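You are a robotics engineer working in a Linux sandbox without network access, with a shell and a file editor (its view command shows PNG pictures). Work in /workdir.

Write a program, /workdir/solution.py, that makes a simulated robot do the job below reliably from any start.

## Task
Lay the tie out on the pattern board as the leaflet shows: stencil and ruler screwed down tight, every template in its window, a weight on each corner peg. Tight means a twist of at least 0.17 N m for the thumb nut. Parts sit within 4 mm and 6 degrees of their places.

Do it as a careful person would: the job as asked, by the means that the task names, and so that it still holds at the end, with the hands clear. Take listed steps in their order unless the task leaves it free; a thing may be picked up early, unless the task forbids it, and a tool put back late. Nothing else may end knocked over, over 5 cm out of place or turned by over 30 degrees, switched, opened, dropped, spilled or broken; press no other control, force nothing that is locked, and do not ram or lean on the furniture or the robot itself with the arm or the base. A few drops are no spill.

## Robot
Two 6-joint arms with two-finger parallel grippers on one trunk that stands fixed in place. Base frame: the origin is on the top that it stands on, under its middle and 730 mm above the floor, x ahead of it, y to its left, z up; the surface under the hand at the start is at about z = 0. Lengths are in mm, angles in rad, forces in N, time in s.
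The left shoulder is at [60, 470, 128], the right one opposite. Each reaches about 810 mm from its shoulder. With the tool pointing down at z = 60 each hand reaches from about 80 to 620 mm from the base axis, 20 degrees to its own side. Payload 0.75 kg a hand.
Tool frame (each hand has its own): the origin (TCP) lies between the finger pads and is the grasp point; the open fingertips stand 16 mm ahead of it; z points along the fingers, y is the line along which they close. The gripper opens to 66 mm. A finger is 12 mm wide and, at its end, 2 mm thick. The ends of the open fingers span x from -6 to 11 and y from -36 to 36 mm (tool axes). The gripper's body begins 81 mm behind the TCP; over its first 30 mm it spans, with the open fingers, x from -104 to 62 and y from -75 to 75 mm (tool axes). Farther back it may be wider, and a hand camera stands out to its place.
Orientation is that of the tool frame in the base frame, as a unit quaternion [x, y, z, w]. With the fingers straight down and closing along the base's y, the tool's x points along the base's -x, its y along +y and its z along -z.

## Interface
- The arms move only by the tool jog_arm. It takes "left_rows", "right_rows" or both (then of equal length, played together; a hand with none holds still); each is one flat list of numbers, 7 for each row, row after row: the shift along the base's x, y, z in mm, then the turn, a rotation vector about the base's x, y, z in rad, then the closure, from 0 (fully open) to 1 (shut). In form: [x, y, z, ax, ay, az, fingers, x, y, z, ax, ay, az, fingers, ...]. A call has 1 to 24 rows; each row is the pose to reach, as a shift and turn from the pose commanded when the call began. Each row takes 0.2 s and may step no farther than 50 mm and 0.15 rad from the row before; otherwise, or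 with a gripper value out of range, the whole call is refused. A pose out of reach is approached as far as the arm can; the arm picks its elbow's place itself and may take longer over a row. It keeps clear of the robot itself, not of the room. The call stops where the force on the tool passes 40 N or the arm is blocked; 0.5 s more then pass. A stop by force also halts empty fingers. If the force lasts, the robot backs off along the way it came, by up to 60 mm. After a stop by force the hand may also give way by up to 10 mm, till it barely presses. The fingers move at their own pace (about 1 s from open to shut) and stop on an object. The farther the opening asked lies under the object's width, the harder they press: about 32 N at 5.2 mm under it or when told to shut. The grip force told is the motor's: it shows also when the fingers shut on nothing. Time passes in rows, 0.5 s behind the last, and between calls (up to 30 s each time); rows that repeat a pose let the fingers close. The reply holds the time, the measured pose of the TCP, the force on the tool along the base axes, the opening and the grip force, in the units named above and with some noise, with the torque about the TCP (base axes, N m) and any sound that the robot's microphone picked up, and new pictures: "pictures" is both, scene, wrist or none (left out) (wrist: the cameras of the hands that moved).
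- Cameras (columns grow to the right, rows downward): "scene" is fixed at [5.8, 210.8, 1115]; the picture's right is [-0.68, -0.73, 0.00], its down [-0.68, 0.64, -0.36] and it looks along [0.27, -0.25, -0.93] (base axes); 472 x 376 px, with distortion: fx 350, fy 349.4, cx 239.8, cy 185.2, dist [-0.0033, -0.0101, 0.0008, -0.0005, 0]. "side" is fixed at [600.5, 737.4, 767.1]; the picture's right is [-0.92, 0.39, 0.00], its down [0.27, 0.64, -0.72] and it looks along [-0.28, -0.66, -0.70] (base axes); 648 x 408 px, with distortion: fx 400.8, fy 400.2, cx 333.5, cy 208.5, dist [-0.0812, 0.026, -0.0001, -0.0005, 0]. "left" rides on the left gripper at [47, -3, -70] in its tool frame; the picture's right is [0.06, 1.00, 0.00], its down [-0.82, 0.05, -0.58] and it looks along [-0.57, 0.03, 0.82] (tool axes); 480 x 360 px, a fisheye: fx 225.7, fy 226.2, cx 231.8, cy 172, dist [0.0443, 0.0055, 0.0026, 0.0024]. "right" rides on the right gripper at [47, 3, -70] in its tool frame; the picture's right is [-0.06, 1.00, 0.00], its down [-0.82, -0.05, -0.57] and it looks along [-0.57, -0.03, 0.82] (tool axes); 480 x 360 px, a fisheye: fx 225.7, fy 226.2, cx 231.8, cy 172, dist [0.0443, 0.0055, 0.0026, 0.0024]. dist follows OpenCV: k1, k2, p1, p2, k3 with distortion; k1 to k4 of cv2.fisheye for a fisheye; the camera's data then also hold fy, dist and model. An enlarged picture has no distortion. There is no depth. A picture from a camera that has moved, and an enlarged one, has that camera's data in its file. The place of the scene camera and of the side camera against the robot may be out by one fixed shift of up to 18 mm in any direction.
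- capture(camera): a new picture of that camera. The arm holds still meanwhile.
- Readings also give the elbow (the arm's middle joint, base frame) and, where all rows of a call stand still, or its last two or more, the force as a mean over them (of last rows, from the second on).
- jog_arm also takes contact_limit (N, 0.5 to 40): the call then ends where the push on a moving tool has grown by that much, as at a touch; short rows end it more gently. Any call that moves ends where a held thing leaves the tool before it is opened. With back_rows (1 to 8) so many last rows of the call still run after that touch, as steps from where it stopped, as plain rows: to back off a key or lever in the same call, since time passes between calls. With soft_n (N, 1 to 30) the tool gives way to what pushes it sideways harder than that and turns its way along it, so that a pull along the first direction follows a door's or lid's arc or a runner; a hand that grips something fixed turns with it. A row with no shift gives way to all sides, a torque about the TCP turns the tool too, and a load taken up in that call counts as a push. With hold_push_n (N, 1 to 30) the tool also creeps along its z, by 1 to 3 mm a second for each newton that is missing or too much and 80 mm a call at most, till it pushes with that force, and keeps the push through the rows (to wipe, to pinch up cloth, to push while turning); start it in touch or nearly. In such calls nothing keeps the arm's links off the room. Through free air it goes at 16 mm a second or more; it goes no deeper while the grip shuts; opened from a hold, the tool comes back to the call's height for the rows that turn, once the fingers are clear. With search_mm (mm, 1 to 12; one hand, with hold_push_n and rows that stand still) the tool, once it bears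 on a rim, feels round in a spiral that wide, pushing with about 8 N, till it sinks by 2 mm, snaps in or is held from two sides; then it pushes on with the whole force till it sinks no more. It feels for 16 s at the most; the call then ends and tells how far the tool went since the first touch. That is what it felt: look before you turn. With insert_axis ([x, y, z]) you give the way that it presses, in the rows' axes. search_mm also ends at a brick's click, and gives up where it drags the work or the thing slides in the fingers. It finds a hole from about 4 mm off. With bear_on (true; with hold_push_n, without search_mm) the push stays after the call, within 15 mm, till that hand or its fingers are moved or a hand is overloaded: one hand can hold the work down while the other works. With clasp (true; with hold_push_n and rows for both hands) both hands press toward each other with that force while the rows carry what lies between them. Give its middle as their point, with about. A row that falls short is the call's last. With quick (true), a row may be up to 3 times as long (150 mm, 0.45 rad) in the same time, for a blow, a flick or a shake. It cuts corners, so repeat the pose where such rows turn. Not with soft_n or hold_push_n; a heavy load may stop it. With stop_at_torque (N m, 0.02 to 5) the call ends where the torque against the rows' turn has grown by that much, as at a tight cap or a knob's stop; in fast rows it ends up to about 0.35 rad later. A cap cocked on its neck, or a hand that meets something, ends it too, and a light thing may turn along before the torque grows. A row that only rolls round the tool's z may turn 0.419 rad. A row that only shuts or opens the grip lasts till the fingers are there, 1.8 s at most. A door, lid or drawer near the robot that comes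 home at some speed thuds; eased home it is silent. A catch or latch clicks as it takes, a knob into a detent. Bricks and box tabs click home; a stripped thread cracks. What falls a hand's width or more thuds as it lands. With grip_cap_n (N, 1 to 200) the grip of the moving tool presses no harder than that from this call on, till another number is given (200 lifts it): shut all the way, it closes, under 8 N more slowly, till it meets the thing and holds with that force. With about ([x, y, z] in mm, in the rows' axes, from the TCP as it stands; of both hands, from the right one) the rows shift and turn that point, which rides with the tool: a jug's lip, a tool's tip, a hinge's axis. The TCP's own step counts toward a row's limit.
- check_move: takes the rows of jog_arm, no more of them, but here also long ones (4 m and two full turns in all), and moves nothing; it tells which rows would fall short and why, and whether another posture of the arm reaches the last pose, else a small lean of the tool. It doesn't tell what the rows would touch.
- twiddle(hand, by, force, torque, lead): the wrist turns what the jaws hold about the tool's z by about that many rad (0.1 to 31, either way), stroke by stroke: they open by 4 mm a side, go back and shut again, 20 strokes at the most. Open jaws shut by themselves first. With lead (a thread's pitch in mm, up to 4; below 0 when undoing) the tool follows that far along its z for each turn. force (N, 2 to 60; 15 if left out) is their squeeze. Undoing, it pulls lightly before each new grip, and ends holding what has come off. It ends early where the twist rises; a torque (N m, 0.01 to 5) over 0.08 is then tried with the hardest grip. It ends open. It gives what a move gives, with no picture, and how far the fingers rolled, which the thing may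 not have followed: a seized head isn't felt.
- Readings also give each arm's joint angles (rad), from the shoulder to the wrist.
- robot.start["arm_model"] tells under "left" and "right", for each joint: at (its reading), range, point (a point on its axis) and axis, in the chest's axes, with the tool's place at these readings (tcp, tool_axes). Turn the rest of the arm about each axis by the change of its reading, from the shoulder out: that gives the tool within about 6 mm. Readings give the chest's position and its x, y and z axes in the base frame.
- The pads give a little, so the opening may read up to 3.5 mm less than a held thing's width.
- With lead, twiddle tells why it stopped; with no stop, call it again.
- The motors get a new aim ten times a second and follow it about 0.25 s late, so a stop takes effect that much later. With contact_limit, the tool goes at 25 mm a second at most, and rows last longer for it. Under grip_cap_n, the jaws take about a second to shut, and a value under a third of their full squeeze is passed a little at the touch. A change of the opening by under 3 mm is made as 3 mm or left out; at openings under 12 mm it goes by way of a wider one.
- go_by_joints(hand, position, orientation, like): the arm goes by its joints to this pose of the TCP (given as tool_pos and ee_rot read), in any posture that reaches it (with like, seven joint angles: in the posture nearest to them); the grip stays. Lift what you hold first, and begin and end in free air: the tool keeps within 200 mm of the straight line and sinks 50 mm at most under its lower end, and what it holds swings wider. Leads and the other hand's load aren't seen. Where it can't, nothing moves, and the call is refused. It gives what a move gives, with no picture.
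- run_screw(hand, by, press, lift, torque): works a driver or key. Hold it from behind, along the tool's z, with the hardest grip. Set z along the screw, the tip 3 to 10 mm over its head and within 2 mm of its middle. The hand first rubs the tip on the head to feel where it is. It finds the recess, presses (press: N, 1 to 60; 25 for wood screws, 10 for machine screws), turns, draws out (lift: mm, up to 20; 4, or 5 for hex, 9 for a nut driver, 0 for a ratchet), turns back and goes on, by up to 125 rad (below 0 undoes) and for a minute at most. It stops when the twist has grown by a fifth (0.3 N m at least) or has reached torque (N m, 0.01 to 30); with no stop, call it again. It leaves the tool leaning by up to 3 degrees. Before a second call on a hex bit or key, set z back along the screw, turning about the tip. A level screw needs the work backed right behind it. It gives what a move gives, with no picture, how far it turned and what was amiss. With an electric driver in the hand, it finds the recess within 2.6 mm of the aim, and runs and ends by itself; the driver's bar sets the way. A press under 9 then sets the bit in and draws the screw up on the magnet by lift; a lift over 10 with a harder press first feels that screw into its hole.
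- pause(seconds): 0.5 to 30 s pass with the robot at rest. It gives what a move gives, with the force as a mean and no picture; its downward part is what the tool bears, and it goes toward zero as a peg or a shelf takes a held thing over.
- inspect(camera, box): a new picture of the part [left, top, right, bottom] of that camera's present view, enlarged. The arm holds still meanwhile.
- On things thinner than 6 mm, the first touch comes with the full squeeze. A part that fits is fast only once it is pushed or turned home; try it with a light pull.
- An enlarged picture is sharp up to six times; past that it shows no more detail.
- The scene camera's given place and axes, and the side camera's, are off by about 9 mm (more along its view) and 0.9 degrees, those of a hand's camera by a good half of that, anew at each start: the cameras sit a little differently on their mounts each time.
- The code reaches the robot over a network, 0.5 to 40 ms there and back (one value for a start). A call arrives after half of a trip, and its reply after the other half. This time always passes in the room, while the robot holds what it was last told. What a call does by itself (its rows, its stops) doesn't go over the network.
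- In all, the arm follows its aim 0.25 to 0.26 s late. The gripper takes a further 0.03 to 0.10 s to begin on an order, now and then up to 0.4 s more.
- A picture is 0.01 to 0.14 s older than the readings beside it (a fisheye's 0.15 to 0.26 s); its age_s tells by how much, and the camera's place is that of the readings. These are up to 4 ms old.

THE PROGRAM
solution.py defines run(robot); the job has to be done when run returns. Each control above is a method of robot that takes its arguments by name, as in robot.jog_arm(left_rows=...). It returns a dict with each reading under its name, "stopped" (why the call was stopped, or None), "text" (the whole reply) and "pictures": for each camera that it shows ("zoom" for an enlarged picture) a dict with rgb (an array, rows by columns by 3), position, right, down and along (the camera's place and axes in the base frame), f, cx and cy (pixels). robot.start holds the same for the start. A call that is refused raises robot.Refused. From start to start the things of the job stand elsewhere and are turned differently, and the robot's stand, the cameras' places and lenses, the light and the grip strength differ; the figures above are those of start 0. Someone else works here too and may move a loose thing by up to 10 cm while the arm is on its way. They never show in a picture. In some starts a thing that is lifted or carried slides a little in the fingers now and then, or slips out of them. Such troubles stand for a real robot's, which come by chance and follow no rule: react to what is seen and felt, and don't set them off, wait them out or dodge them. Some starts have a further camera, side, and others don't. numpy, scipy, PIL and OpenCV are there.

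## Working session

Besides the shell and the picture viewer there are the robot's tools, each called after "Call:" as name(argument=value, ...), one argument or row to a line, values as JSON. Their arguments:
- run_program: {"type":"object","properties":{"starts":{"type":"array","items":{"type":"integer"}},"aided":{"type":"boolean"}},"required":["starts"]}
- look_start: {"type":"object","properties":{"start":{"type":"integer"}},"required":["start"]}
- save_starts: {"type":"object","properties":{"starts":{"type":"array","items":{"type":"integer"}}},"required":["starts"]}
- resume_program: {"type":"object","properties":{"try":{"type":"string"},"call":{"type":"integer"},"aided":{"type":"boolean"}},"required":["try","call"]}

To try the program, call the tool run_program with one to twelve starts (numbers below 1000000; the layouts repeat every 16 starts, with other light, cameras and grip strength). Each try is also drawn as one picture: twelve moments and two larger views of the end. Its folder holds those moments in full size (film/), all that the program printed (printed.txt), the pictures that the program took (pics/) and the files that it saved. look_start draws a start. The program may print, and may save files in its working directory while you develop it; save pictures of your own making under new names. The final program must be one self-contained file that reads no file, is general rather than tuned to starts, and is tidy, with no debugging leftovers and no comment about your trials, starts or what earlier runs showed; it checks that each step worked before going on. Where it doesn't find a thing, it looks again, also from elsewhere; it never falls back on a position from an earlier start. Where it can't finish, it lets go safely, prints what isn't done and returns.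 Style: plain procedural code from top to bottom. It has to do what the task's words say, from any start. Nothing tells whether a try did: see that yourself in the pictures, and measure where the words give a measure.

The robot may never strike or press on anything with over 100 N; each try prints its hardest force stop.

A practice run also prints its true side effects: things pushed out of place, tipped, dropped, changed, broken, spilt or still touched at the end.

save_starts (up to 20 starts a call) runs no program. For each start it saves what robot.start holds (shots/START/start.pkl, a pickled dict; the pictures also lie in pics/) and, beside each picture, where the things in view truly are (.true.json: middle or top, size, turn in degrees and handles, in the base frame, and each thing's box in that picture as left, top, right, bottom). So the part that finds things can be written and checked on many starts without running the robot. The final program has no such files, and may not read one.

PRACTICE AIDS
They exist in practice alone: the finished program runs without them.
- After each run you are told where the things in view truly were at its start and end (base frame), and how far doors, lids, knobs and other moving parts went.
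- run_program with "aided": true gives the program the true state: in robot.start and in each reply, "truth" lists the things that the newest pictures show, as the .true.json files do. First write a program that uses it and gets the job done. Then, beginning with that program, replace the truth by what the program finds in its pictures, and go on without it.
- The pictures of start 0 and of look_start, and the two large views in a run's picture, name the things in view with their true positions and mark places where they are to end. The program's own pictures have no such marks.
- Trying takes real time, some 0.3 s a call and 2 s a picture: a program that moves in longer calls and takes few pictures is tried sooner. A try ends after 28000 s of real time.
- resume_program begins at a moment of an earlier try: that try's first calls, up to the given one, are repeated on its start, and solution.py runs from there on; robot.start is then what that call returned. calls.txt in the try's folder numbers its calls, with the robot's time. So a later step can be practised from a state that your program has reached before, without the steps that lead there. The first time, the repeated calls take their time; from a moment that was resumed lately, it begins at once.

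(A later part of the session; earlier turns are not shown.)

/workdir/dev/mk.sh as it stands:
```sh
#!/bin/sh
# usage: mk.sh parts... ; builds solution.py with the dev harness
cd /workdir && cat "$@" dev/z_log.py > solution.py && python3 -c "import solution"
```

View /workdir/v/a1.png

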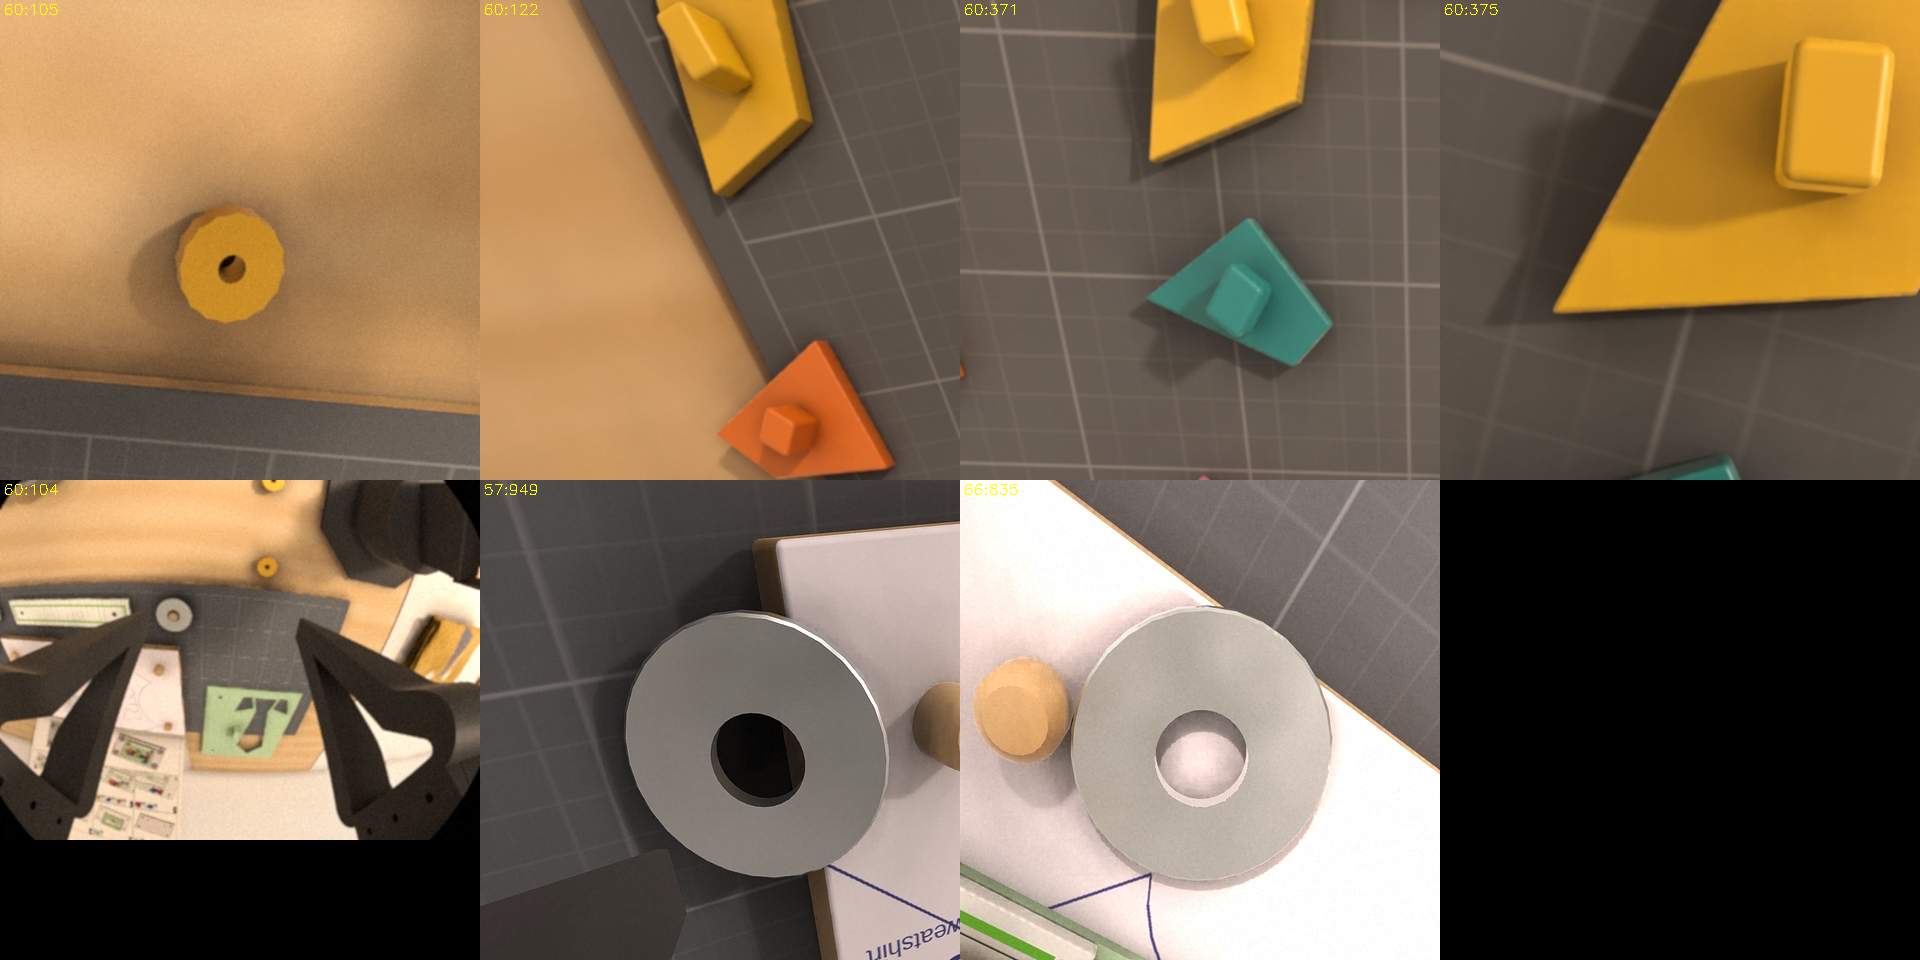

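```bash
cd /workdir; sed -n '/DROPPED weight/,/checkpoint p14/p' runs/041_start57/dbg.txt | grep -v "sighted\|press\|down" | cut -c1-150 | head -30;  sed -n '/DROPPED weight/,/verify weight/p' runs/041_start66/dbg.txt | grep -v "sighted\|press\|down" | cut -c1-150 | head -36; grep "spot" runs/041_start60/dbg.txt | cut -c1-110 | head -20
```

```text
[937] DROPPED weight [ 318.22 -136.96   80.05]
[941] spot weight [ 319.2  -187.33   14.  ] 0.39 40 0.31 24.4 [ 318.53 -188.47   17.35]
[945] spot weight [ 319.69 -188.55   14.  ] 0.8 112 0.56 28.67 [ 317.92 -185.32   19.47]
[945] INSTALL weight right 1.02 False 50 0.0
[949] locate weight 0.79 97 0.55 [ 318.52 -184.66   19.8 ] [0.6  0.66 0.34] 28.15
  [957] STOPPED stopped in row 3 (right hand): the force on the tool passed its limit at 40 N (the readings are from after the stop); the commanded po
[957] at grip [2.75 5.58 0.05 0.36]
[957] closed 65.8 [2.75 5.58 0.05 0.36]
[959] INSTALL weight right 1.0 False 50 0.0
[965] locate weight 0.86 91 0.62 [ 318.06 -183.74   19.4 ] [-0.46  0.92 -0.4 ] 29.61
[970] at grip [1.27 0.99 0.19 0.91]
[971] closed 48.8 [0.67 2.2  0.63 0.72]
[976] hold 0.85 105 0.5 [ 1.05  0.31 -2.06] [-1.54  0.98 -0.16]
[979] hold 0.89 115 0.6 [ 1.65  0.27 -3.19] [-1.99  2.25  0.04]
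[981] tap 0 1 [ 0.17  1.78 15.22] [ 0.1  -0.36  0.06]
[992] verify weight True 0.57 0.88 92 0.57 [0.55 0.8  1.09] [ 0.14 -0.08 -0.2 ] 
[998] verify blue True 0.27 1.0 92 0.27 [0.87 1.09 0.22] [-0.02 -0.56  0.1 ] 
[1000] verify red True 0.29 0.75 118 0.29 [-0.23  0.51  1.1 ] [-0.39 -0.59 -0.11] 
[1002] verify yellow True 0.33 0.95 124 0.33 [0.94 1.34 0.49] [-0.31  0.   -0.08] 
[1004] verify teal True 0.33 1.0 92 0.33 [ 1.45 -0.13 -0.03] [-0.14  0.02 -0.14] 
[1006] verify pink True 0.3 0.94 117 0.3 [0.3  0.33 1.19] [0.21 0.   0.14] 
[1010] verify weight True 0.43 0.77 79 0.43 [ 0.59 -0.51  0.66] [-0.04 -0.26 -0.1 ] 
[1014] verify weight True 0.38 0.74 73 0.38 [ 0.89 -1.07  0.66] [ 0.04 -0.6  -0.2 ] 
[1020] verify orange True 0.35 0.81 141 0.35 [ 0.04 -0.11  0.82] [ 0.3   0.03 -0.32] 
[1022] verify purple True 0.4 1.0 170 0.4 [ 0.16 -0.14  0.55] [ 0.46 -0.33 -0.57] 
[1026] verify weight True 0.57 0.87 88 0.57 [0.4  1.11 0.84] [ 0.17 -0.08 -0.03] 
[1030] verify weight True 0.56 0.86 87 0.56 [0.63 0.82 0.27] [-0.24 -0.47 -0.06] 
The tie is laid out.
[802] DROPPED weight [364.21 143.22  80.83]
[806] spot weight [319.64 150.88  38.8 ] 0.85 96 0.64 21.09 [316.71 149.34  33.88]
[806] INSTALL weight left 0.57 False 50 0.0
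[810] locate weight 0.74 81 0.49 [317.79 149.16  35.09] [ 1.08 -0.18  1.21] 21.81
[813] at grip [0.4  0.81 0.17 0.12]
[814] closed 4.4 [10.49  8.52  0.62  1.69]
[816] INSTALL weight left 1.3 False 50 0.0
[820] locate weight 0.39 46 0.25 [315.11 149.28  35.84] [-2.68  0.12  0.76] 29.58
[824] spot weight [409.08  79.36  38.8 ] 0.22 4 0.1 0.01 [406.37  47.56  24.84]
[828] spot weight [408.82  76.33  38.8 ] 0.11 3 0.05 0.04 [396.56  61.22  24.8 ]
[832] spot weight [344.21 159.14  38.8 ] 0.93 126 0.59 0.76 [346.63 157.22  25.51]
[832] INSTALL weight left 0.02 False 50 0.0
[835] locate weight 0.92 112 0.76 [347.02 156.39  25.6 ] [ 0.39 -0.83  0.09] 0.06
  [842] STOPPED stopped in row 3 (left hand): the force on the tool passed its limit at 47 N (the readings are from after the stop); the commanded pos
[842] at grip [ 1.39 12.65  0.05  0.83]
[842] closed 66.0 [ 1.39 12.65  0.05  0.83]
[844] INSTALL weight left 0.72 False 50 0.0
[847] locate weight 0.93 114 0.77 [347.17 156.31  25.77] [ 0.15 -0.08  0.16] 0.14
[856] at grip [ 2.88 12.47  0.01  0.86]
[856] closed 66.0 [ 2.88 12.47  0.01  0.86]
[858] INSTALL weight left 1.16 False 50 0.0
[864] locate weight 0.87 106 0.64 [347.19 156.01  25.88] [ 0.02 -0.3   0.11] 0.37
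[869] at grip [0.44 0.03 0.01 0.31]
[870] closed 48.4 [0.61 1.06 0.15 0.19]
[874] hold 0.93 111 0.72 [-0.12  0.13  0.89] [ 0.23 -0.15 -0.06]
[877] hold 0.89 106 0.61 [-0.16  0.12  0.89] [0.03 0.01 0.06]
[879] tap 0 1 [ 1.04  0.48 15.69] [-0.17 -0.36  0.02]
[889] verify weight True 0.6 0.93 78 0.6 [-0.27  0.32  0.59] [-0.45 -0.12 -0.24] 
[924] DROPPED weight [ 231.89 -283.88   81.31]
[928] spot weight [ 230.59 -280.87   14.  ] 0.82 97 0.62 0.51 [ 228.96 -281.74   16.42]
[928] INSTALL weight right 0.02 True 50 0.0
[931] locate weight 0.81 101 0.59 [ 228.9  -281.52   16.4 ] [-0.06  0.22 -0.02] 0.49
[933] at grip [0.45 0.15 0.19 0.28]
[934] closed 48.2 [0.69 1.04 0.09 0.14]
  [938] STOPPED stopped in row 9 (right hand): the held thing left the tool; the commanded pose is now the measured one
[938] DROPPED weight [198.81 -87.55  81.32]
[96] spot ruler [233.78  24.14  14.  ] 0.31 137 0.29 0.09 [234.08   4.87  17.29]
[96] spot stencil [457.44 290.29  14.  ] 0.89 329 0.58 0.16 [494.47 318.48   9.12]
[97] spot weight [234.8  187.18  14.  ] 0.86 102 0.66 0.28 [233.75 189.35  16.29]
[101] spot weight [546.96 331.2   14.  ] 0.04 5 0.02 13.17 [544.77 334.21  12.21]
[105] spot nut [159.66 306.11  14.  ] 0.95 76 0.52 0.28 [159.49 307.03   0.79]
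[105] spot ruler [235.97   8.32  14.  ] 0.24 165 0.18 0.35 [233.97   1.78  17.12]
[110] spot blue [ 471.45 -249.89   14.  ] 0.94 143 0.27 0.62 [ 471.11 -248.85    9.83]
[111] spot orange [ 406.1  -431.31   14.  ] 1.0 165 0.29 0.57 [ 405.72 -430.7     9.64]
[112] spot pink [ 475.03 -325.53   14.  ] 1.0 124 0.34 0.55 [ 474.6  -324.23   10.29]
[113] spot purple [ 310.78 -248.11   14.  ] 1.0 153 0.36 0.45 [ 310.19 -247.59   10.21]
[113] spot ruler [232.38 -23.99  14.  ] 0.24 111 0.22 0.13 [233.57   2.07  17.33]
[114] spot teal [ 404.48 -318.26   14.  ] 0.87 137 0.3 0.57 [ 403.44 -317.79    9.67]
[115] spot weight [ 239.22 -269.65   14.  ] 0.95 61 0.8 0.12 [ 227.94 -271.97   18.26]
[116] spot weight [ 229.8  -178.99   14.  ] 0.7 93 0.64 0.32 [ 228.8  -182.16   16.19]
[117] spot weight [ 303.28 -389.19   14.  ] 0.08 11 0.04 0.04 [ 280.64 -407.76   17.  ]
[118] spot yellow [ 308.69 -396.11   14.  ] 1.0 161 0.39 0.86 [ 308.19 -395.97    9.86]
[122] spot nut [ 324.86 -404.96   14.  ] 0.6 84 0.57 55.14 [ 328.14 -404.75    7.3 ]
[123] spot red [ 490.3  -446.13   14.  ] 0.99 168 0.38 18.54 [ 490.46 -445.68    8.32]
[124] spot weight [ 489.58 -444.97   14.  ] 0.11 12 0.05 32.53 [ 504.31 -418.36   21.52]
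[127] spot ruler [225.9 -11.   14. ] 0.22 132 0.17 0.3 [230.93  -4.54  17.14]
```

```bash
cd /workdir; ls; ls dev; wc -l dev/p*.py; cat dev/b.sh; cat dev/ed.py
```

```text
dev
pics
runs
shots
solution.py
start0
v
b.sh
c1.py
dv.py
e1.py
e10.py
e11.py
e12.py
e13.py
e14.py
e15.py
e16.py
e17.py
e18.py
e19.py
e2.py
e20.py
e21.py
e22.py
e23.py
e3.py
e4.py
e5.py
e6.py
e7.py
e8.py
e9.py
ed.py
eng0.py
f1.py
final.py
g1.py
g2.pkl
g2.py
g3.py
g4.py
g5.py
g6.py
g7.py
holds.pkl
k1.py
k2.py
kin.pkl
m1.py
m2.py
m3.py
mk.sh
mont.py
mounts.pkl
old2_p4.py
old3_p1.py
old3_p3.py
old3_p4.py
old3_p5.py
old4_p1_vision.py
old4_p2_arm.py
old4_p3_find.py
old4_p4_handle.py
old4_p5_fit.py
old4_p6_run.py
old5_p1_vision.py
old5_p2_arm.py
old5_p3_find.py
old5_p4_handle.py
old5_p5_fit.py
old5_p6_run.py
old6_p1_vision.py
old6_p2_arm.py
old6_p3_find.py
old6_p4_handle.py
old6_p5_fit.py
old6_p6_run.py
old7_p1_vision.py
old7_p2_arm.py
old7_p3_find.py
old7_p4_handle.py
old7_p5_fit.py
old7_p6_run.py
old_p1.py
old_p2.py
old_p4.py
old_p5.py
p1_vision.py
p2_arm.py
p3_find.py
p4_handle.py
p5_fit.py
p6_run.py
rp.py
s1.py
s2.py
s3.py
s4.py
st.py
t0.py
t30.py
t31.py
t32.py
t33.py
t34.py
t35.py
t36.py
t40.py
t41.py
t42.py
t43.py
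t44.py
t45.py
t46.py
t47.py
t48.py
t49.py
t50.py
t51.py
t52.py
t53.py
t54.py
t55.py
t56.py
t57.py
t58.py
t59.py
t60.py
t61.py
t62.py
t63.py
t64.py
t65.py
t66.py
t67.py
t68.py
t70.py
t71.py
t72.py
t73.py
t74.py
t75.py
t76.py
t80.py
t81.py
t82.py
t83.py
t84.py
t85.py
t86.py
t87.py
unused.py
x_lib.py
z_log.py
  551 dev/p1_vision.py
  325 dev/p2_arm.py
  175 dev/p3_find.py
  422 dev/p4_handle.py
  327 dev/p5_fit.py
   53 dev/p6_run.py
 1853 total
#!/bin/sh
cd /workdir && dev/mk.sh dev/p1_vision.py dev/p2_arm.py dev/p3_find.py dev/p4_handle.py dev/p5_fit.py "$@"
def sub(path,a,b):
    s=open(path).read(); assert s.count(a)==1,(path,a,s.count(a)); open(path,'w').write(s.replace(a,b))
def fn(path,name,new):
    import re
    s=open(path).read(); m=re.search(r'^def %s\(.*?(?=^\S|\Z)'%name,s[:],re.S|re.M)
    start=s.index('def %s('%name) if s.startswith('def %s('%name) else s.index('\ndef %s('%name)+1
    m=re.compile(r'\n\n\n(?=\S)|\n*\Z').search(s,start)
    open(path,'w').write(s[:start]+new.strip('\n')+s[m.start():] if new else s[:start]+s[m.end():])
P1,P2,P3,P4,P5,P6=['/workdir/dev/%s.py'%p for p in ('p1_vision','p2_arm','p3_find','p4_handle','p5_fit','p6_run')]
```

```bash
cd /workdir; cat dev/p3_find.py
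```

```text
# ---------------------------------------------------------------- finding parts

def body(*solids, holes=()):
    return [(corners, 1) for corners in solids] + [(corners, 0) for corners in holes]


# Each kind of part as convex bodies and holes, its tint, and the area that it covers from above.
BODIES = {colour: body(raised(window - centroid(window), 0, 8), raised(rectangle(7, 5), 8, HANDLE_TOP))
          for colour, window in WINDOWS.items()}
BODIES['board'] = body(raised(rectangle(*BOARD_HALF), 0))
BODIES['ruler'] = body(raised(rectangle(22.5, 120), 0, RULER_THICK))
BODIES['stencil'] = body(raised(rectangle(88, 120), 0, STENCIL_THICK), holes=[raised(w, 3) for w in WINDOWS.values()])
BODIES['nut'] = body(NUT_HEAD, NUT_COLLAR)
BODIES['weight'] = body(raised(circle(25), 0, WEIGHT_THICK), holes=[raised(circle(9), 4)])
TINT_OF = {'board': 'pale', 'stencil': 'green', 'nut': 'brass'}
AREA_OF = {kind: ConvexHull(pieces[0][0][:, :2]).volume for kind, pieces in BODIES.items()}
AREA_OF['stencil'] -= sum(ConvexHull(window).volume for window in WINDOWS.values())
RADIUS_OF = {kind: norm(pieces[0][0][:, :2], axis=1).max() for kind, pieces in BODIES.items()}
ROUND = ('nut', 'weight')
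REST_TOP = 17.0
TABLE = ((10, -620), (570, 620))


def disc(radius):
    return cv2.getStructuringElement(cv2.MORPH_ELLIPSE, (2 * max(1, int(round(radius))) + 1,) * 2)


def rings(rgb, seen, cell):
    """Marks where a level map has edges that run round like a weight's rim and hole."""
    down, right = np.gradient(cv2.GaussianBlur(np.log(rgb[..., 1] + 20), (0, 0), 1.2 / cell))
    slope = (down + 1j * right) / cell
    way = seen * slope ** 2 / (np.abs(slope) ** 2 + 0.012 ** 2)
    steps = np.arange(-int(28 / cell), int(28 / cell) + 1) * cell
    out = steps[:, None] + 1j * steps + 1e-6
    band = np.exp(-(np.abs(out) - 25) ** 2 / 3) + np.exp(-(np.abs(out) - 9) ** 2 / 3)
    kernel = band / band.sum() * (out / np.abs(out)) ** 2
    score = sum(cv2.filter2D(part(way), -1, part(kernel)) for part in (np.real, np.imag))
    peaks = ((score > 0.45) & (score == cv2.dilate(score, disc(12 / cell)))).astype(np.uint8)
    return cv2.dilate(peaks, disc(25 / cell)) * 1.0 - cv2.dilate(peaks, disc(9 / cell))


def from_above(view, kind, middle, reach, cell):
    """A level map round a point: up to 1 where the picture has the part's tint, to -1 where not, 0 where unseen."""
    steps = np.arange(-int(reach / cell), int(reach / cell) + 1) * cell
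    places = np.stack(np.meshgrid(middle[0] + steps, middle[1] + steps, middle[2], indexing='ij'), -1)[:, :, 0]
    points = carried(inv(view['eye']), places)
    pixels = project(view, points)
    seen = inside(view, pixels, 2) & (points[..., 2] > 0) & (unit(view['eye'][:3, 3] - places)[..., 2] > 0.6)
    for blocker in view['blockers']:
        seen[seen] = ~crossed(blocker, np.zeros(3), points[seen])
    rgb = sampled(view['image'], pixels)
    if kind == 'weight':
        like = rings(rgb, seen, cell)
    elif kind == 'ruler':
        green = np.log((rgb[..., 1] + 8) ** 2 / (rgb[..., 0] + 8) / (rgb[..., 2] + 8))
        narrow = cv2.morphologyEx(green, cv2.MORPH_TOPHAT, disc(5 / cell)) > 0.13
        stripe = narrow & seen & (green > 0.16) & (rgb[..., 1] > rgb[..., 0])
        like = cv2.erode(cv2.dilate(stripe.astype(np.uint8), disc(16 / cell)), disc(9 / cell)) * 1.0
    else:
        like = likeness(rgb, TINT_OF.get(kind, kind))
    return ((2 * like - 1) * seen).astype(np.float32), places


def patches(view, kind, middle, reach):
    """The places round a point where the picture has a patch of the part's tint and about its size, nearest first."""
    like, places = from_above(view, kind, middle, reach, 2.0)
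    mask = (like > 0) & np.all((places[..., :2] > TABLE[0]) & (places[..., :2] < TABLE[1]), -1)
    mask = cv2.morphologyEx(mask.astype(np.uint8), cv2.MORPH_CLOSE, np.ones((3, 3)))
    mask = cv2.morphologyEx(mask, cv2.MORPH_OPEN, disc(2))
    _, _, stats, centres = cv2.connectedComponentsWithStats(mask)
    found = [places[0, 0] + [2 * row, 2 * column, 0] for (column, row), area in zip(centres[1:], stats[1:, 4])
             if min(0.35 * AREA_OF[kind], 4000) < 4 * area < 2.2 * AREA_OF[kind]]
    return sorted(found, key=lambda place: norm(place - middle))


def stances(kind, tilts):
    """The ways in which a part may lie at these tilts."""
    yaws = [0] if kind in ROUND else np.radians(np.arange(0, 360, 12 if kind in WINDOWS else 4))
    ways = np.radians(np.arange(0, 360, 15 if kind in ROUND else 45))
    return [turn(turn(EZ * way) @ EX * np.radians(tilt)) @ turn(EZ * yaw)
            for tilt in tilts for way in (ways if tilt % 180 else [0]) for yaw in yaws]


def toppled(kind):
    """The ways in which a template may lie that has fallen over: on a side face of its hull."""
    faces = np.unique(ConvexHull(np.vstack([corners for corners, _ in BODIES[kind]])).equations[:, :3].round(3), axis=0)
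    return [turn(EZ * yaw) @ turn(unit(np.cross(EZ, face)) * np.arccos(-face[2]))
            for face in faces[np.abs(faces[:, 2]) < 0.88] for yaw in np.radians(np.arange(0, 360, 12))]


def likely_poses(view, kind, place, ways):
    """The poses, of these ways to lie, in which the part's silhouette covers the patch at this place best."""
    eye, size = view['eye'][:3, 3], RADIUS_OF[kind] + 12
    cell = size / 36
    like, places = from_above(view, kind, place, 44 * cell + 0.6 * size, cell)
    scored = []
    for axes in ways:
        pose = frame(place - axes @ EZ * 5 * (kind != 'board'), axes)
        mask = np.zeros((89, 89), np.uint8)
        for corners, full in BODIES[kind]:
            rays = carried(pose, corners) - eye
            cells = ((eye + rays * (place[2] - eye[2]) / rays[:, 2:] - place)[:, 1::-1] / cell + 44) * 8
            cv2.fillConvexPoly(mask, cv2.convexHull(cells.astype(np.int32)), full, shift=3)
        kernel = 2.0 * mask - cv2.dilate(mask, np.ones((9, 9)))
        _, score, _, (column, row) = cv2.minMaxLoc(cv2.matchTemplate(like, kernel.astype(np.float32), cv2.TM_CCORR))
        scored.append((score / np.abs(kernel).sum() + score * cell ** 2 / AREA_OF[kind],
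                       frame(places[row + 44, column + 44] - place) @ pose))
    kept = []
    for _, pose in sorted(scored, key=lambda entry: -entry[0])[:40]:
        if all(norm(turn_of(pose @ inv(other))) > 0.45 for other in kept):
            kept.append(pose)
    return kept


def measured(view, kind, pose, shift, degrees, slack=None):
    """Fits a part that may be off by so much along and about the base's axes; its outline by the slack, if known."""
    back = inv(view['eye'])
    shape = SHAPES['fallen nut' if kind == 'nut' and tilt_of(pose) > 0.3 else kind]
    spread = doubt(back @ frame(pose[:3, 3]), shift, degrees)
    if slack is None:
        found = search(view, shape, back @ pose, spread)
    else:
        reach = int(np.clip(slack * view['f'] / norm((back @ pose)[:3, 3]), 4, 40))
        found = fit(view, shape, back @ pose, spread, reach)
    return dict(found, pose=view['eye'] @ found['pose'])


def likelier(plain, other):
    """One picture tells little of depth and tilt, so a fit in which they are free has to be clearly better."""
    return other if other['merit'] > 1.35 * plain['merit'] else plain


def best_of(fits):
    return max(fits, key=lambda found: found['merit'], default=NO_FIT)


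def slid(view, kind, found, shift, degrees):
    """The ruler looks alike all along, and one end may be out of view, so its fit is tried anew along its length."""
    if kind != 'ruler' or found['share'] > 0.9:
        return found
    return best_of(measured(view, kind, found['pose'] @ flat(0, y, 0), (3, 3, shift), (degrees, degrees, 2), 4)
                   for y in range(-90, 91, 6))


def lowest(kind, pose):
    return min(carried(pose, corners)[:, 2].min() for corners, _ in BODIES[kind])


def recognise(view, kind, place, known=()):
    """The best fit of a part to the patch at this place: flat, tilted on something, fallen over, or as last known."""
    def fits(ways, count, levels, shift, degrees):
        for pose in likely_poses(view, kind, place, ways)[:count]:
            ray = pose[:3, 3] - view['eye'][:3, 3]
            for level in levels:
                lying = frame(ray * (level - lowest(kind, pose)) / ray[2]) @ pose
                yield measured(view, kind, lying, (4, 4, shift), (degrees, degrees, 8), 3 + RADIUS_OF[kind] / 20)

    levels = [0, MAT_TOP] + [REST_TOP] * (kind in ('ruler', 'weight'))
    if place[2] > 26:
        levels = BOARD_TOP + np.array([0, 4, 9] + [13, 17] * (kind == 'nut'))
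    level = slid(view, kind, best_of(fits(stances(kind, [0]), 2, levels, 0.5, 0.4)), 0.5, 0.4)
    others = [measured(view, kind, pose, (3, 3, 1.5), 5) for pose in known if tilt_of(pose) > 0.1]
    if kind == 'nut':
        for tilts in ([43, 55], [90], [135, 180]) if level['share'] <= 0.75 else ():
            others += fits(stances(kind, tilts), 12, levels, 0.7, 12)
        return level if level['share'] > 0.75 else max([level, *others], key=lambda found: found['share'])
    if RADIUS_OF[kind] > 100:
        others += fits(stances(kind, [0]), 2, levels, 5, 4)
    else:
        others += fits(stances(kind, [14, 30]), 5, levels[:2], 4, 12)
    best = likelier(level, slid(view, kind, best_of(others), 2, 2))
    if kind in WINDOWS and best['share'] < 0.75:
        return likelier(best, best_of(fits(toppled(kind), 12, levels, 0.7, 3)))
    return best
```

```bash
cd /workdir; cat dev/p4_handle.py
```

```text
# ---------------------------------------------------------------- the job and the search for its parts

TEMPLATE_ORDER = ('blue', 'red', 'orange', 'purple', 'yellow', 'teal', 'pink')
# Where the left hand looks from, as x, y and yaw; the right hand's stands are mirrored.
LOOKOUTS = ((300, 250, 0.0), (440, 250, 0.0), (140, 250, 0.0),
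            (300, 40, -1.0), (420, 430, 1.0), (270, 470, 2.4), (170, 100, 1.5))
BOARD_LOOKOUTS = ((290, 60, -1.0), (330, 150, 0.0), (250, 20, -2.4))


def new_job(robot):
    """The parts in the leaflet's order, with their goals in the board's axes."""
    def part(kind, x, y, z):
        return SimpleNamespace(kind=kind, goal=flat(x, y, z), seat=flat(x, y, z), pose=None, done=False, tries=0)

    parts = [part('stencil', 0, 0, 0), part('ruler', STUDS[0][0], 0, STENCIL_THICK)]
    parts += [part('nut', *at, NUT_SEAT) for at in STUDS]
    parts += [part(colour, *centroid(WINDOWS[colour]), 0) for colour in TEMPLATE_ORDER]
    parts += [part('weight', *at, 0) for at in PEGS]
    arms = [new_arm(robot, hand) for hand in ('left', 'right')]
    return SimpleNamespace(robot=robot, arms=arms, parts=parts, board=None, board_lost=False,
                           errors=np.zeros(30), spread=np.diag(np.r_[BOARD_DOUBT, ARM_DOUBT, ARM_DOUBT] ** 2),
                           sightings=[], failed=[], random=np.random.default_rng(0))


def above(pose, height):
    return frame(EZ * height) @ pose


def on_board(job, points, margin=0.0):
    return np.all(np.abs(carried(inv(job.board), points)[..., :2]) - margin < BOARD_HALF, -1)


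def rise(arm, level):
    if arm.pose[2, 3] < level - 4:
        move(arm, above(arm.pose, level - arm.pose[2, 3]), 15)


def arm_beside(job, pose):
    return job.arms[int(pose[1, 3] < 0)]


def make_way(job, arm):
    for other in job.arms:
        if other is not arm and other.side * other.pose[1, 3] < 400:
            rise(other, 130)
            rest(other)


def lookouts(job, arms, stands):
    """Gives each arm with what its camera sees from one stand after another."""
    for arm in arms:
        make_way(job, arm)
        rise(arm, 130)
        for x, y, yaw in np.array(stands) + job.random.uniform(-1, 1, (len(stands), 3)) * (12, 12, 0.2):
            move(arm, pointing(x, arm.side * y, 230, arm.side * yaw))
            set_fingers(arm, WIDEST)
            yield arm, look(arm)


def board_in(view):
    best = best_of(measured(view, 'board', pose, 15, (1, 1, 5), 15)
                   for place in patches(view, 'board', np.array([400, 0, BOARD_TOP]), 400)
                   for pose in likely_poses(view, 'board', place, stances('board', [0]))[:2])
    dbg('board in',best['share'],best['count'],best['merit'])
    return flat(*best['pose'][:2, 3], BOARD_TOP, yaw_of(best['pose'])) if best['count'] > 60 else None


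def find_board(job):
    """Looks for the board with the scene camera, and if that fails with the hands' cameras."""
    picture = job.robot.capture(camera='scene')['pictures']['scene']
    job.board = board_in(dict(prepared(picture, white_of(picture['rgb'])), eye=read_pose(picture)))
    views = lookouts(job, job.arms, LOOKOUTS[:4])
    while job.board is None and (outlook := next(views, None)):
        job.board = board_in(outlook[1])
    job.first_board = job.board
    return job.board is not None


def convincing(found):
    return found['share'] > 0.52 and found['count'] > 40 and found['merit'] > 0.2


def close_up(arm, kind, place, margin):
    return look(arm) if RADIUS_OF[kind] > 100 else look(arm, place, RADIUS_OF[kind] + margin)


def levelled(kind, pose):
    """A round part's pose, spun about its axis so that its y is level; the ruler's, so that it needs no half turn."""
    if kind == 'ruler':
        return pose @ flat(0, 0, 0, np.pi * (pose[0, 0] < 0))
    return pose @ flat(0, 0, 0, np.arctan2(pose[2, 1], pose[2, 0])) if kind in ROUND else pose


def behind(view, shape, pose):
    """The view with one more shape that may hide what is looked for."""
    return dict(view, blockers=view['blockers'] + [placed(shape, inv(view['eye']) @ pose)])


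def assembly(job):
    """The board with the parts that are done, as one shape."""
    pieces = [SHAPES['board']]
    for part in job.parts:
        if part.done:
            shape, stride = placed(SHAPES[part.kind], part.seat), 5 if part.kind in WINDOWS else 1
            pieces.append(blind(shape) if part.kind in ROUND else only(shape, slice(None, None, stride)))
    return joined(*pieces)


def move_board(job, pose):
    job.board = flat(*pose[:2, 3], BOARD_TOP, yaw_of(pose))
    for part in job.parts:
        if part.done:
            part.pose = job.board @ part.seat


def follow_board(job, view, near):
    """The board lies loose, so it is sighted anew wherever the hand works on it. Gives its pose as seen, or None."""
    shape, back = assembly(job), inv(view['eye'])
    pivot = back @ frame(near[:3, 3])
    best = fit(view, shape, back @ job.board, doubt(pivot, (2, 2, 0.8), (0.25, 0.25, 0.7)))
    for shift, degrees, below in ((6, 2.5, 0.7), (25, 6, 0.6)):
        if best['share'] < below:
            found = search(view, shape, back @ job.board, doubt(pivot, (shift, shift, 0.8), (0.25, 0.25, degrees)))
            best = found if found['count'] > 1.1 * best['count'] else best
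    board = view['eye'] @ best['pose']
    dbg('sighted',best['share'],best['count'],(board@inv(job.board)@near-near)[:3,3],np.degrees(turn_of(inv(job.board)@board)))
    job.board_lost = best['share'] < (0.5 if norm((board @ inv(job.board) @ near - near)[:2, 3]) < 5 else 0.65)
    if job.board_lost:
        return None
    if best['count'] < 40:
        return job.board
    move_board(job, board)
    return board


def regain_board(job):
    """Looks all round the board's last place for it."""
    shape, views = assembly(job), lookouts(job, job.arms, BOARD_LOOKOUTS)
    while job.board_lost and (outlook := next(views, None)):
        view = outlook[1]
        poses = [inv(view['eye']) @ frame((x, y, 0)) @ job.board for x, y in product((0, -65, 65), repeat=2)]
        best = best_of(search(view, shape, pose, doubt(pose, (25, 25, 0.8), (0.25, 0.25, 9))) for pose in poses)
        dbg('regain',best['share'],best['count'],best['merit'],(view['eye']@best['pose'])[:3,3],np.degrees(yaw_of(view['eye']@best['pose'])))
        if best['share'] > 0.62 and best['count'] > 100:
            move_board(job, view['eye'] @ best['pose'])
            job.board_lost = False


def spot(job, arm, view):
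    """Looks closely at each patch that has the tint of a missing part and isn't a known one."""
    eye = view['eye'][:3, 3]
    for kind in sorted({part.kind for part in job.parts if part.pose is None}):
        kin = [part for part in job.parts if part.kind == kind]
        for place in patches(view, kind, np.r_[eye[:2], 14.0], 330):
            if on_board(job, place):
                place = eye + (place - eye) * (eye[2] - BOARD_TOP - 14) / (eye[2] - place[2])
            missing = [part for part in kin if part.pose is None]
            if missing and all(norm((place - part.pose[:3, 3])[:2]) > 20 for part in kin if part.pose is not None):
                close = view if RADIUS_OF[kind] > 100 else close_up(arm, kind, place, 20)
                found = recognise(behind(close, assembly(job), job.board), kind, place)
                dbg('spot',kind,place,found['share'],found['count'],found['merit'],np.degrees(tilt_of(found['pose'])),found['pose'][:3,3])
                missing[0].pose = levelled(kind, found['pose']) if convincing(found) else None


def survey(job, arms):
    """Looks for the parts whose places aren't known, from ever more stands."""
    for stands in (LOOKOUTS[:3], LOOKOUTS[3:]):
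        views = lookouts(job, arms, stands)
        while any(part.pose is None for part in job.parts) and (outlook := next(views, None)):
            spot(job, *outlook)


def seek(job, arm, part):
    """Looks for a part that was last known under the hand: from right above first, then from elsewhere."""
    part.pose = None
    for level in (130, 210):
        if part.pose is None and posture(arm, above(arm.pose, level - arm.pose[2, 3])) is not None:
            rise(arm, level)
            set_fingers(arm, WIDEST)
            view = look(arm)
            if on_board(job, arm.pose[:3, 3]):
                follow_board(job, view, arm.pose)
            spot(job, arm, view)
    survey(job, sorted(job.arms, key=lambda other: other is not arm))


# ---------------------------------------------------------------- choosing grips

# Points on the hand in the tool frame: its rail, the bracket on one side and the camera on the other.
HAND = np.array([*product((-40, -2, 35), np.linspace(-75, 75, 7), (-81, -170)),
                 *product((-104, -72), (-30, 0, 30), (-81, -170)), *product([66], (-10, 10), (-60, -90))])
QUARTERS, TWELFTHS = np.arange(4) * np.pi / 2, np.arange(12) * np.pi / 6


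def nearness(job, points, but=None):
    """How near each point is to the nearest known part, seen from above."""
    return np.min([norm((points - part.pose[:3, 3])[:, :2], axis=1) - RADIUS_OF[part.kind]
                   for part in job.parts if part.pose is not None and part is not but] + [np.full(len(points), 999)], 0)


def room(job, arm, pose):
    """How far the hand and what it holds stay from what is on the table, the arm's foot, the trunk and the leaflet."""
    points = carried(pose, HAND)
    gap = (points[:, 2] - np.where(on_board(job, points, 20), 56, np.where(nearness(job, points) < 20, 40, 18))).min()
    if arm.held:
        points = np.vstack([points, carried(pose @ arm.hold, BODIES[arm.held.kind][0][0])])
    x, y, z = carried(inv(job.board), points).T
    return min(gap, norm((points - arm.shoulder)[:, :2], axis=1).min() - 80, norm(points[:, :2], axis=1).min() - 48,
               np.maximum(140 + 0.5 * z - x, np.abs(y) - 220).min())


def strain(job, arm, pose):
    """How awkward a pose is for an arm; infinite where it can't be taken."""
    gap = room(job, arm, pose)
    angles = posture(arm, pose) if gap > 0 else None
    if angles is None:
        return np.inf
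    stretch = norm(carried(pose, WRIST) - arm.shoulder)
    return (max(0, (stretch - 555) / 30, (230 - stretch) / 50) ** 2 + max(0, 1 - gap / 30) + (angles[5] / 2.4) ** 4
            + (tilt_of(pose @ DOWN) / 0.35) ** 2)


def grips(kind):
    """The poses of the tool in the part's axes in which the part can be held, each with the width between the pads."""
    def grip(x, y, z, yaw, lean=0.0, depth=5.0):
        return pointing(x, y, z, yaw) @ frame(axes=turn(EY * lean)) @ frame((-PAD_X, 0, depth - TIP))

    leans = (0, 0.2, -0.2, 0.38, -0.38)
    if kind in WINDOWS:
        return [(grip(0, 0, 15.5, yaw, lean, 5 - 4 * abs(lean)), width)
                for yaw, width in zip(QUARTERS, (10, 14) * 2) for lean in leans]
    if kind == 'stencil':
        return [(grip(*STENCIL_HANDLE, 13, yaw, lean, 5 - 4 * abs(lean)), 32)
                for yaw in QUARTERS[::2] for lean in leans]
    if kind == 'ruler':
        return [(grip(0, 0, 3, yaw), 45) for yaw in QUARTERS[1::2]]
    if kind == 'weight':
        return [(grip(0, 0, 4.5, yaw, lean, 5 - 5 * abs(lean)), 50) for yaw in TWELFTHS for lean in leans]
    return [(grip(0, 0, 9, yaw, lean), NUT_WIDTH) for yaw in TWELFTHS for lean in leans]


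def fallen_nut_grips(pose):
    """Grips across a fallen nut's head, with the width and a cost for what they leave of its tilt."""
    for yaw, lean in product(QUARTERS[::2], (0.65, 0.55, 0.45, 0.3, 0.15, 0, -0.2, -0.4)):
        tips = frame(EZ * 10, turn(EY * (tilt_of(pose) - lean))) @ pointing(0, 0, 0, yaw)
        yield tips @ frame((-PAD_X, 0, 4 - TIP)), NUT_WIDTH, 8 * max(0.6, abs(tilt_of(pose) - lean))


def rocked(tool, angle):
    """The tool's pose after it has leant sideways about its fingertips."""
    return tool @ frame(EZ * TIP, turn(EX * angle)) @ frame(-EZ * TIP)


def fallen_template_grips(kind, pose):
    """Grips on a fallen template's faces beside its handle, with the width and a cost for being shallow or askew."""
    polygon = WINDOWS[kind] - centroid(WINDOWS[kind])
    normals = outward(polygon)
    for way, side, skew in product((0, 0.25, -0.25, 0.5, -0.5), (EZ, -EZ), (0, 0.2, -0.2, 0.4, -0.4)):
        up = turn(EZ * (np.arctan2(pose[2, 1], pose[2, 0]) + way)) @ EX
        rim = 1 / (normals @ up[:2] / (normals * polygon).sum(1)).max()
        depth = min(9, rim - np.abs(up) @ (7, 5, 0) - 2)
        tips = frame(up * (rim - depth) + EZ * 4, np.c_[np.cross(up, side), side, -up])
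        yield rocked(tips @ frame((-PAD_X, 0, -TIP)), skew), 8, (9 - depth) / 3 + 6 * abs(skew)


def cheapest(options):
    return min(options, key=lambda option: option[0], default=(np.inf, None, None, None))


def first_allowed(pose, options):
    """The cheapest way to take a part that lies so. Close to an arm's foot, the robot is asked whether it can."""
    for cost, arm, grip, width in sorted(options, key=lambda option: option[0]):
        if cost < np.inf:
            tool = frame(6 * unit(arm.shoulder * [1, 1, 0] - pose[:3, 3]) - 3 * EZ) @ pose @ grip
            if norm((carried(tool, HAND) - arm.shoulder)[:, :2], axis=1).min() > 140 or not meets_body(arm, tool):
                return cost, arm, grip, width
    return np.inf, None, None, None


def easiest(job, arm, kind, pose, grip):
    """The least strain with which an arm can put a part there, and the pose for it. Round or leaning, it may spin."""
    yaws = TWELFTHS if kind in ROUND or tilt_of(pose) > 0.3 else [0]
    options = [flat(*pose[:3, 3], yaw) @ frame(axes=pose[:3, :3]) for yaw in yaws]
    return cheapest((strain(job, arm, option @ grip), option) for option in options)


def taking(job, arm, part, pose, grip, width):
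    """How awkward it is to take a part in a grip. Near neighbours, a lean on a thin rim and failed tries count too."""
    tool = pose @ grip
    fingers = carried(tool, [(PAD_X, side * (width / 2 + 12), TIP) for side in (-1, 1)])
    crowding = np.clip(1 - nearness(job, fingers, part).min() / 12, 0, 2) * (part.kind in ROUND)
    repeats = sum(norm((tool - failed)[:3, 3]) < 15 and abs(tool[:3, 1] @ failed[:3, 1]) > 0.8 for failed in job.failed)
    shallow = 20 * tilt_of(grip @ DOWN) * (part.kind == 'weight')
    return strain(job, arm, tool) / 2 + crowding + shallow + 0.7 * repeats


def best_grip(job, arms, part, pose, goal):
    """The cost, arm, grip and width with which a part is best brought from one pose to another."""
    options, endings = [], {}
    for arm in arms:
        for number, (grip, width) in enumerate(grips(part.kind)):
            key = (arm.hand, round(grip[2, 0], 2) if part.kind in ROUND else number)
            if key not in endings:
                endings[key] = easiest(job, arm, part.kind, goal, grip)[0]
            if endings[key] < np.inf:
                options.append((endings[key] + taking(job, arm, part, pose, grip, width), arm, grip, width))
    return first_allowed(pose, options)


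def free_spot(job, part, spots):
    """The first of these places that has room for a part, or else the roomiest."""
    gaps = np.minimum(nearness(job, np.array(spots, float), part), RADIUS_OF[part.kind] + 30)
    return spots[gaps.argmax()]


# ---------------------------------------------------------------- picking up and setting down

CLEAR = 64.0  # the height at which things pass over everything on the table


def travel(job, arm, pose):
    """Goes to a pose over the top of everything on the table, by a way that leaves room."""
    def lifted(pose):
        low = lowest(arm.held.kind, pose @ arm.hold) if arm.held else pose[2, 3] - TIP - 10
        return above(pose, max(0, CLEAR - low))

    if norm((pose - arm.pose)[:2, 3]) > 12 or max(miss(arm, pose)[2:]) > 10:
        rise(arm, lifted(arm.pose)[2, 3])
        fix_command(arm)
        end = lifted(pose)
        if min(room(job, arm, chain(arm, angles + arm.offsets)[0]) for angles in route(arm, end, 30)) < 0:
            hub = (330, arm.side * 250, max(arm.pose[2, 3], end[2, 3]))
            move(arm, frame(hub, arm.pose[:3, :3]))
            move(arm, frame(hub, end[:3, :3]))
        move(arm, end)
    if miss(arm, pose)[1] > 4:
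        move(arm, pose, 15)


def measure_hold(arm):
    """Sees how the held part sits in the hand. It may have slid along the pads or swung between them."""
    kind, back = arm.held.kind, inv(arm.mount)
    view = close_up(arm, kind, carried(arm.pose @ arm.hold, EZ * 5), 8)
    pads, taken, swing = back @ frame((PAD_X, 0, TIP - 5)), back @ arm.first_hold, min(0.12, 5 / RADIUS_OF[kind])
    shape = SHAPES['fallen nut' if kind == 'nut' and tilt_of(arm.hold @ DOWN) > 0.3 else kind]
    spread, scored = doubt(pads, (1.5, 0.7, 2.5), (0.7, 3, 0.7)), []
    for x, z, pitch in product((0, -3, 3), (0, 2.5, 5, 8), (0, -swing, swing)):
        found = fit(view, shape, taken, spread, 8, pads @ frame((x, 0, z), turn(EY * pitch)) @ inv(pads) @ taken)
        slip = twist_of(found['pose'] @ inv(taken))
        scored.append((0.008 * slip @ inv(spread) @ slip - found['merit'], found))
    found = cheapest(scored)[1]
    tw=twist_of(inv(pads)@found['pose']@inv(taken)@pads); dbg('hold',found['share'],found['count'],found['merit'],tw[:3],np.degrees(tw[3:]))  # dev
    if found['share'] > 0.4:
        arm.hold = arm.mount @ found['pose']


def locate(job, arm, part):
    """Measures a part from close by. Tells whether it still lies about as it did; if it is gone, it is sought."""
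    before = part.pose
    place = carried(before, EZ * (10 if part.kind == 'nut' else 5))
    found = recognise(behind(close_up(arm, part.kind, place, 15), assembly(job), job.board), part.kind, place, [before])
    dbg('locate',part.kind,found['share'],found['count'],found['merit'],found['pose'][:3,3],(found['pose']-before)[:3,3],np.degrees(tilt_of(found['pose'])))
    if not convincing(found):
        seek(job, arm, part)
        return False
    spins = TWELFTHS if part.kind in ROUND else [0]
    poses = [levelled(part.kind, found['pose']) @ flat(0, 0, 0, spin) for spin in spins]
    change, part.pose = cheapest((norm(turn_of(pose @ inv(before))), pose) for pose in poses)
    if change > 0.45:
        part.pose = poses[0]
    return change <= 0.45


def pick(job, arm, part, grip, width):
    """Takes a part in a grip and lifts it. Tells whether the hand has it."""
    make_way(job, arm)
    travel(job, arm, above(part.pose @ grip, 55))
    set_fingers(arm, width + 18, grip_cap_n=200)
    if not locate(job, arm, part) or strain(job, arm, part.pose @ grip) == np.inf:
        return False
    tool = part.pose @ grip
    settle(arm, tool @ frame(-EZ * 20), (2, 3, 2, 2.5), 4)
    move(arm, tool, 7, contact_limit=6)
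    settle(arm, tool, (1.5, 1.2, 1.5, 1.5), 6)
    dbg('at grip',miss(arm,tool))
    if max(miss(arm, tool)[:2]) < 3.5:
        set_fingers(arm, 0)
    dbg('closed',arm.opening,miss(arm,tool))
    if not -3 < arm.opening - width < 2:
        job.failed.append(tool)
        set_fingers(arm, width + 18)
        move(arm, arm.pose @ frame(-EZ * 25), 8)
        return False
    left_over = twist_of(inv(arm.pose) @ tool) * [1, 0, 1, 0, 1, 0]
    arm.held, arm.hold = part, screw(left_over) @ inv(grip)
    arm.first_hold = arm.hold
    move(arm, above(arm.pose, 25), 8)
    return True


def ease(arm):
    """Takes the push off whatever the tool bears on."""
    jog(arm, [arm.angles - SHOULDER * play(arm) / 2] * 2)


def let_go(arm, spare):
    ease(arm)
    arm.held.pose, arm.held = levelled(arm.held.kind, arm.pose @ arm.hold), None
    set_fingers(arm, arm.opening + spare)
    move(arm, arm.pose @ frame(-EZ * 22), 7)


def set_down(job, arm, pose):
    """Lowers the held part to a pose till it touches, and lets go."""
    travel(job, arm, above(pose @ inv(arm.hold), 14))
    measure_hold(arm)
    tool = pose @ inv(arm.hold)
    settle(arm, above(tool, 6), (2, 2, 3, 2), 2)
    move(arm, above(tool, -2), 4, contact_limit=4)
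    dbg('set down',(arm.pose@arm.hold-pose)[:3,3])
    let_go(arm, 14)
```

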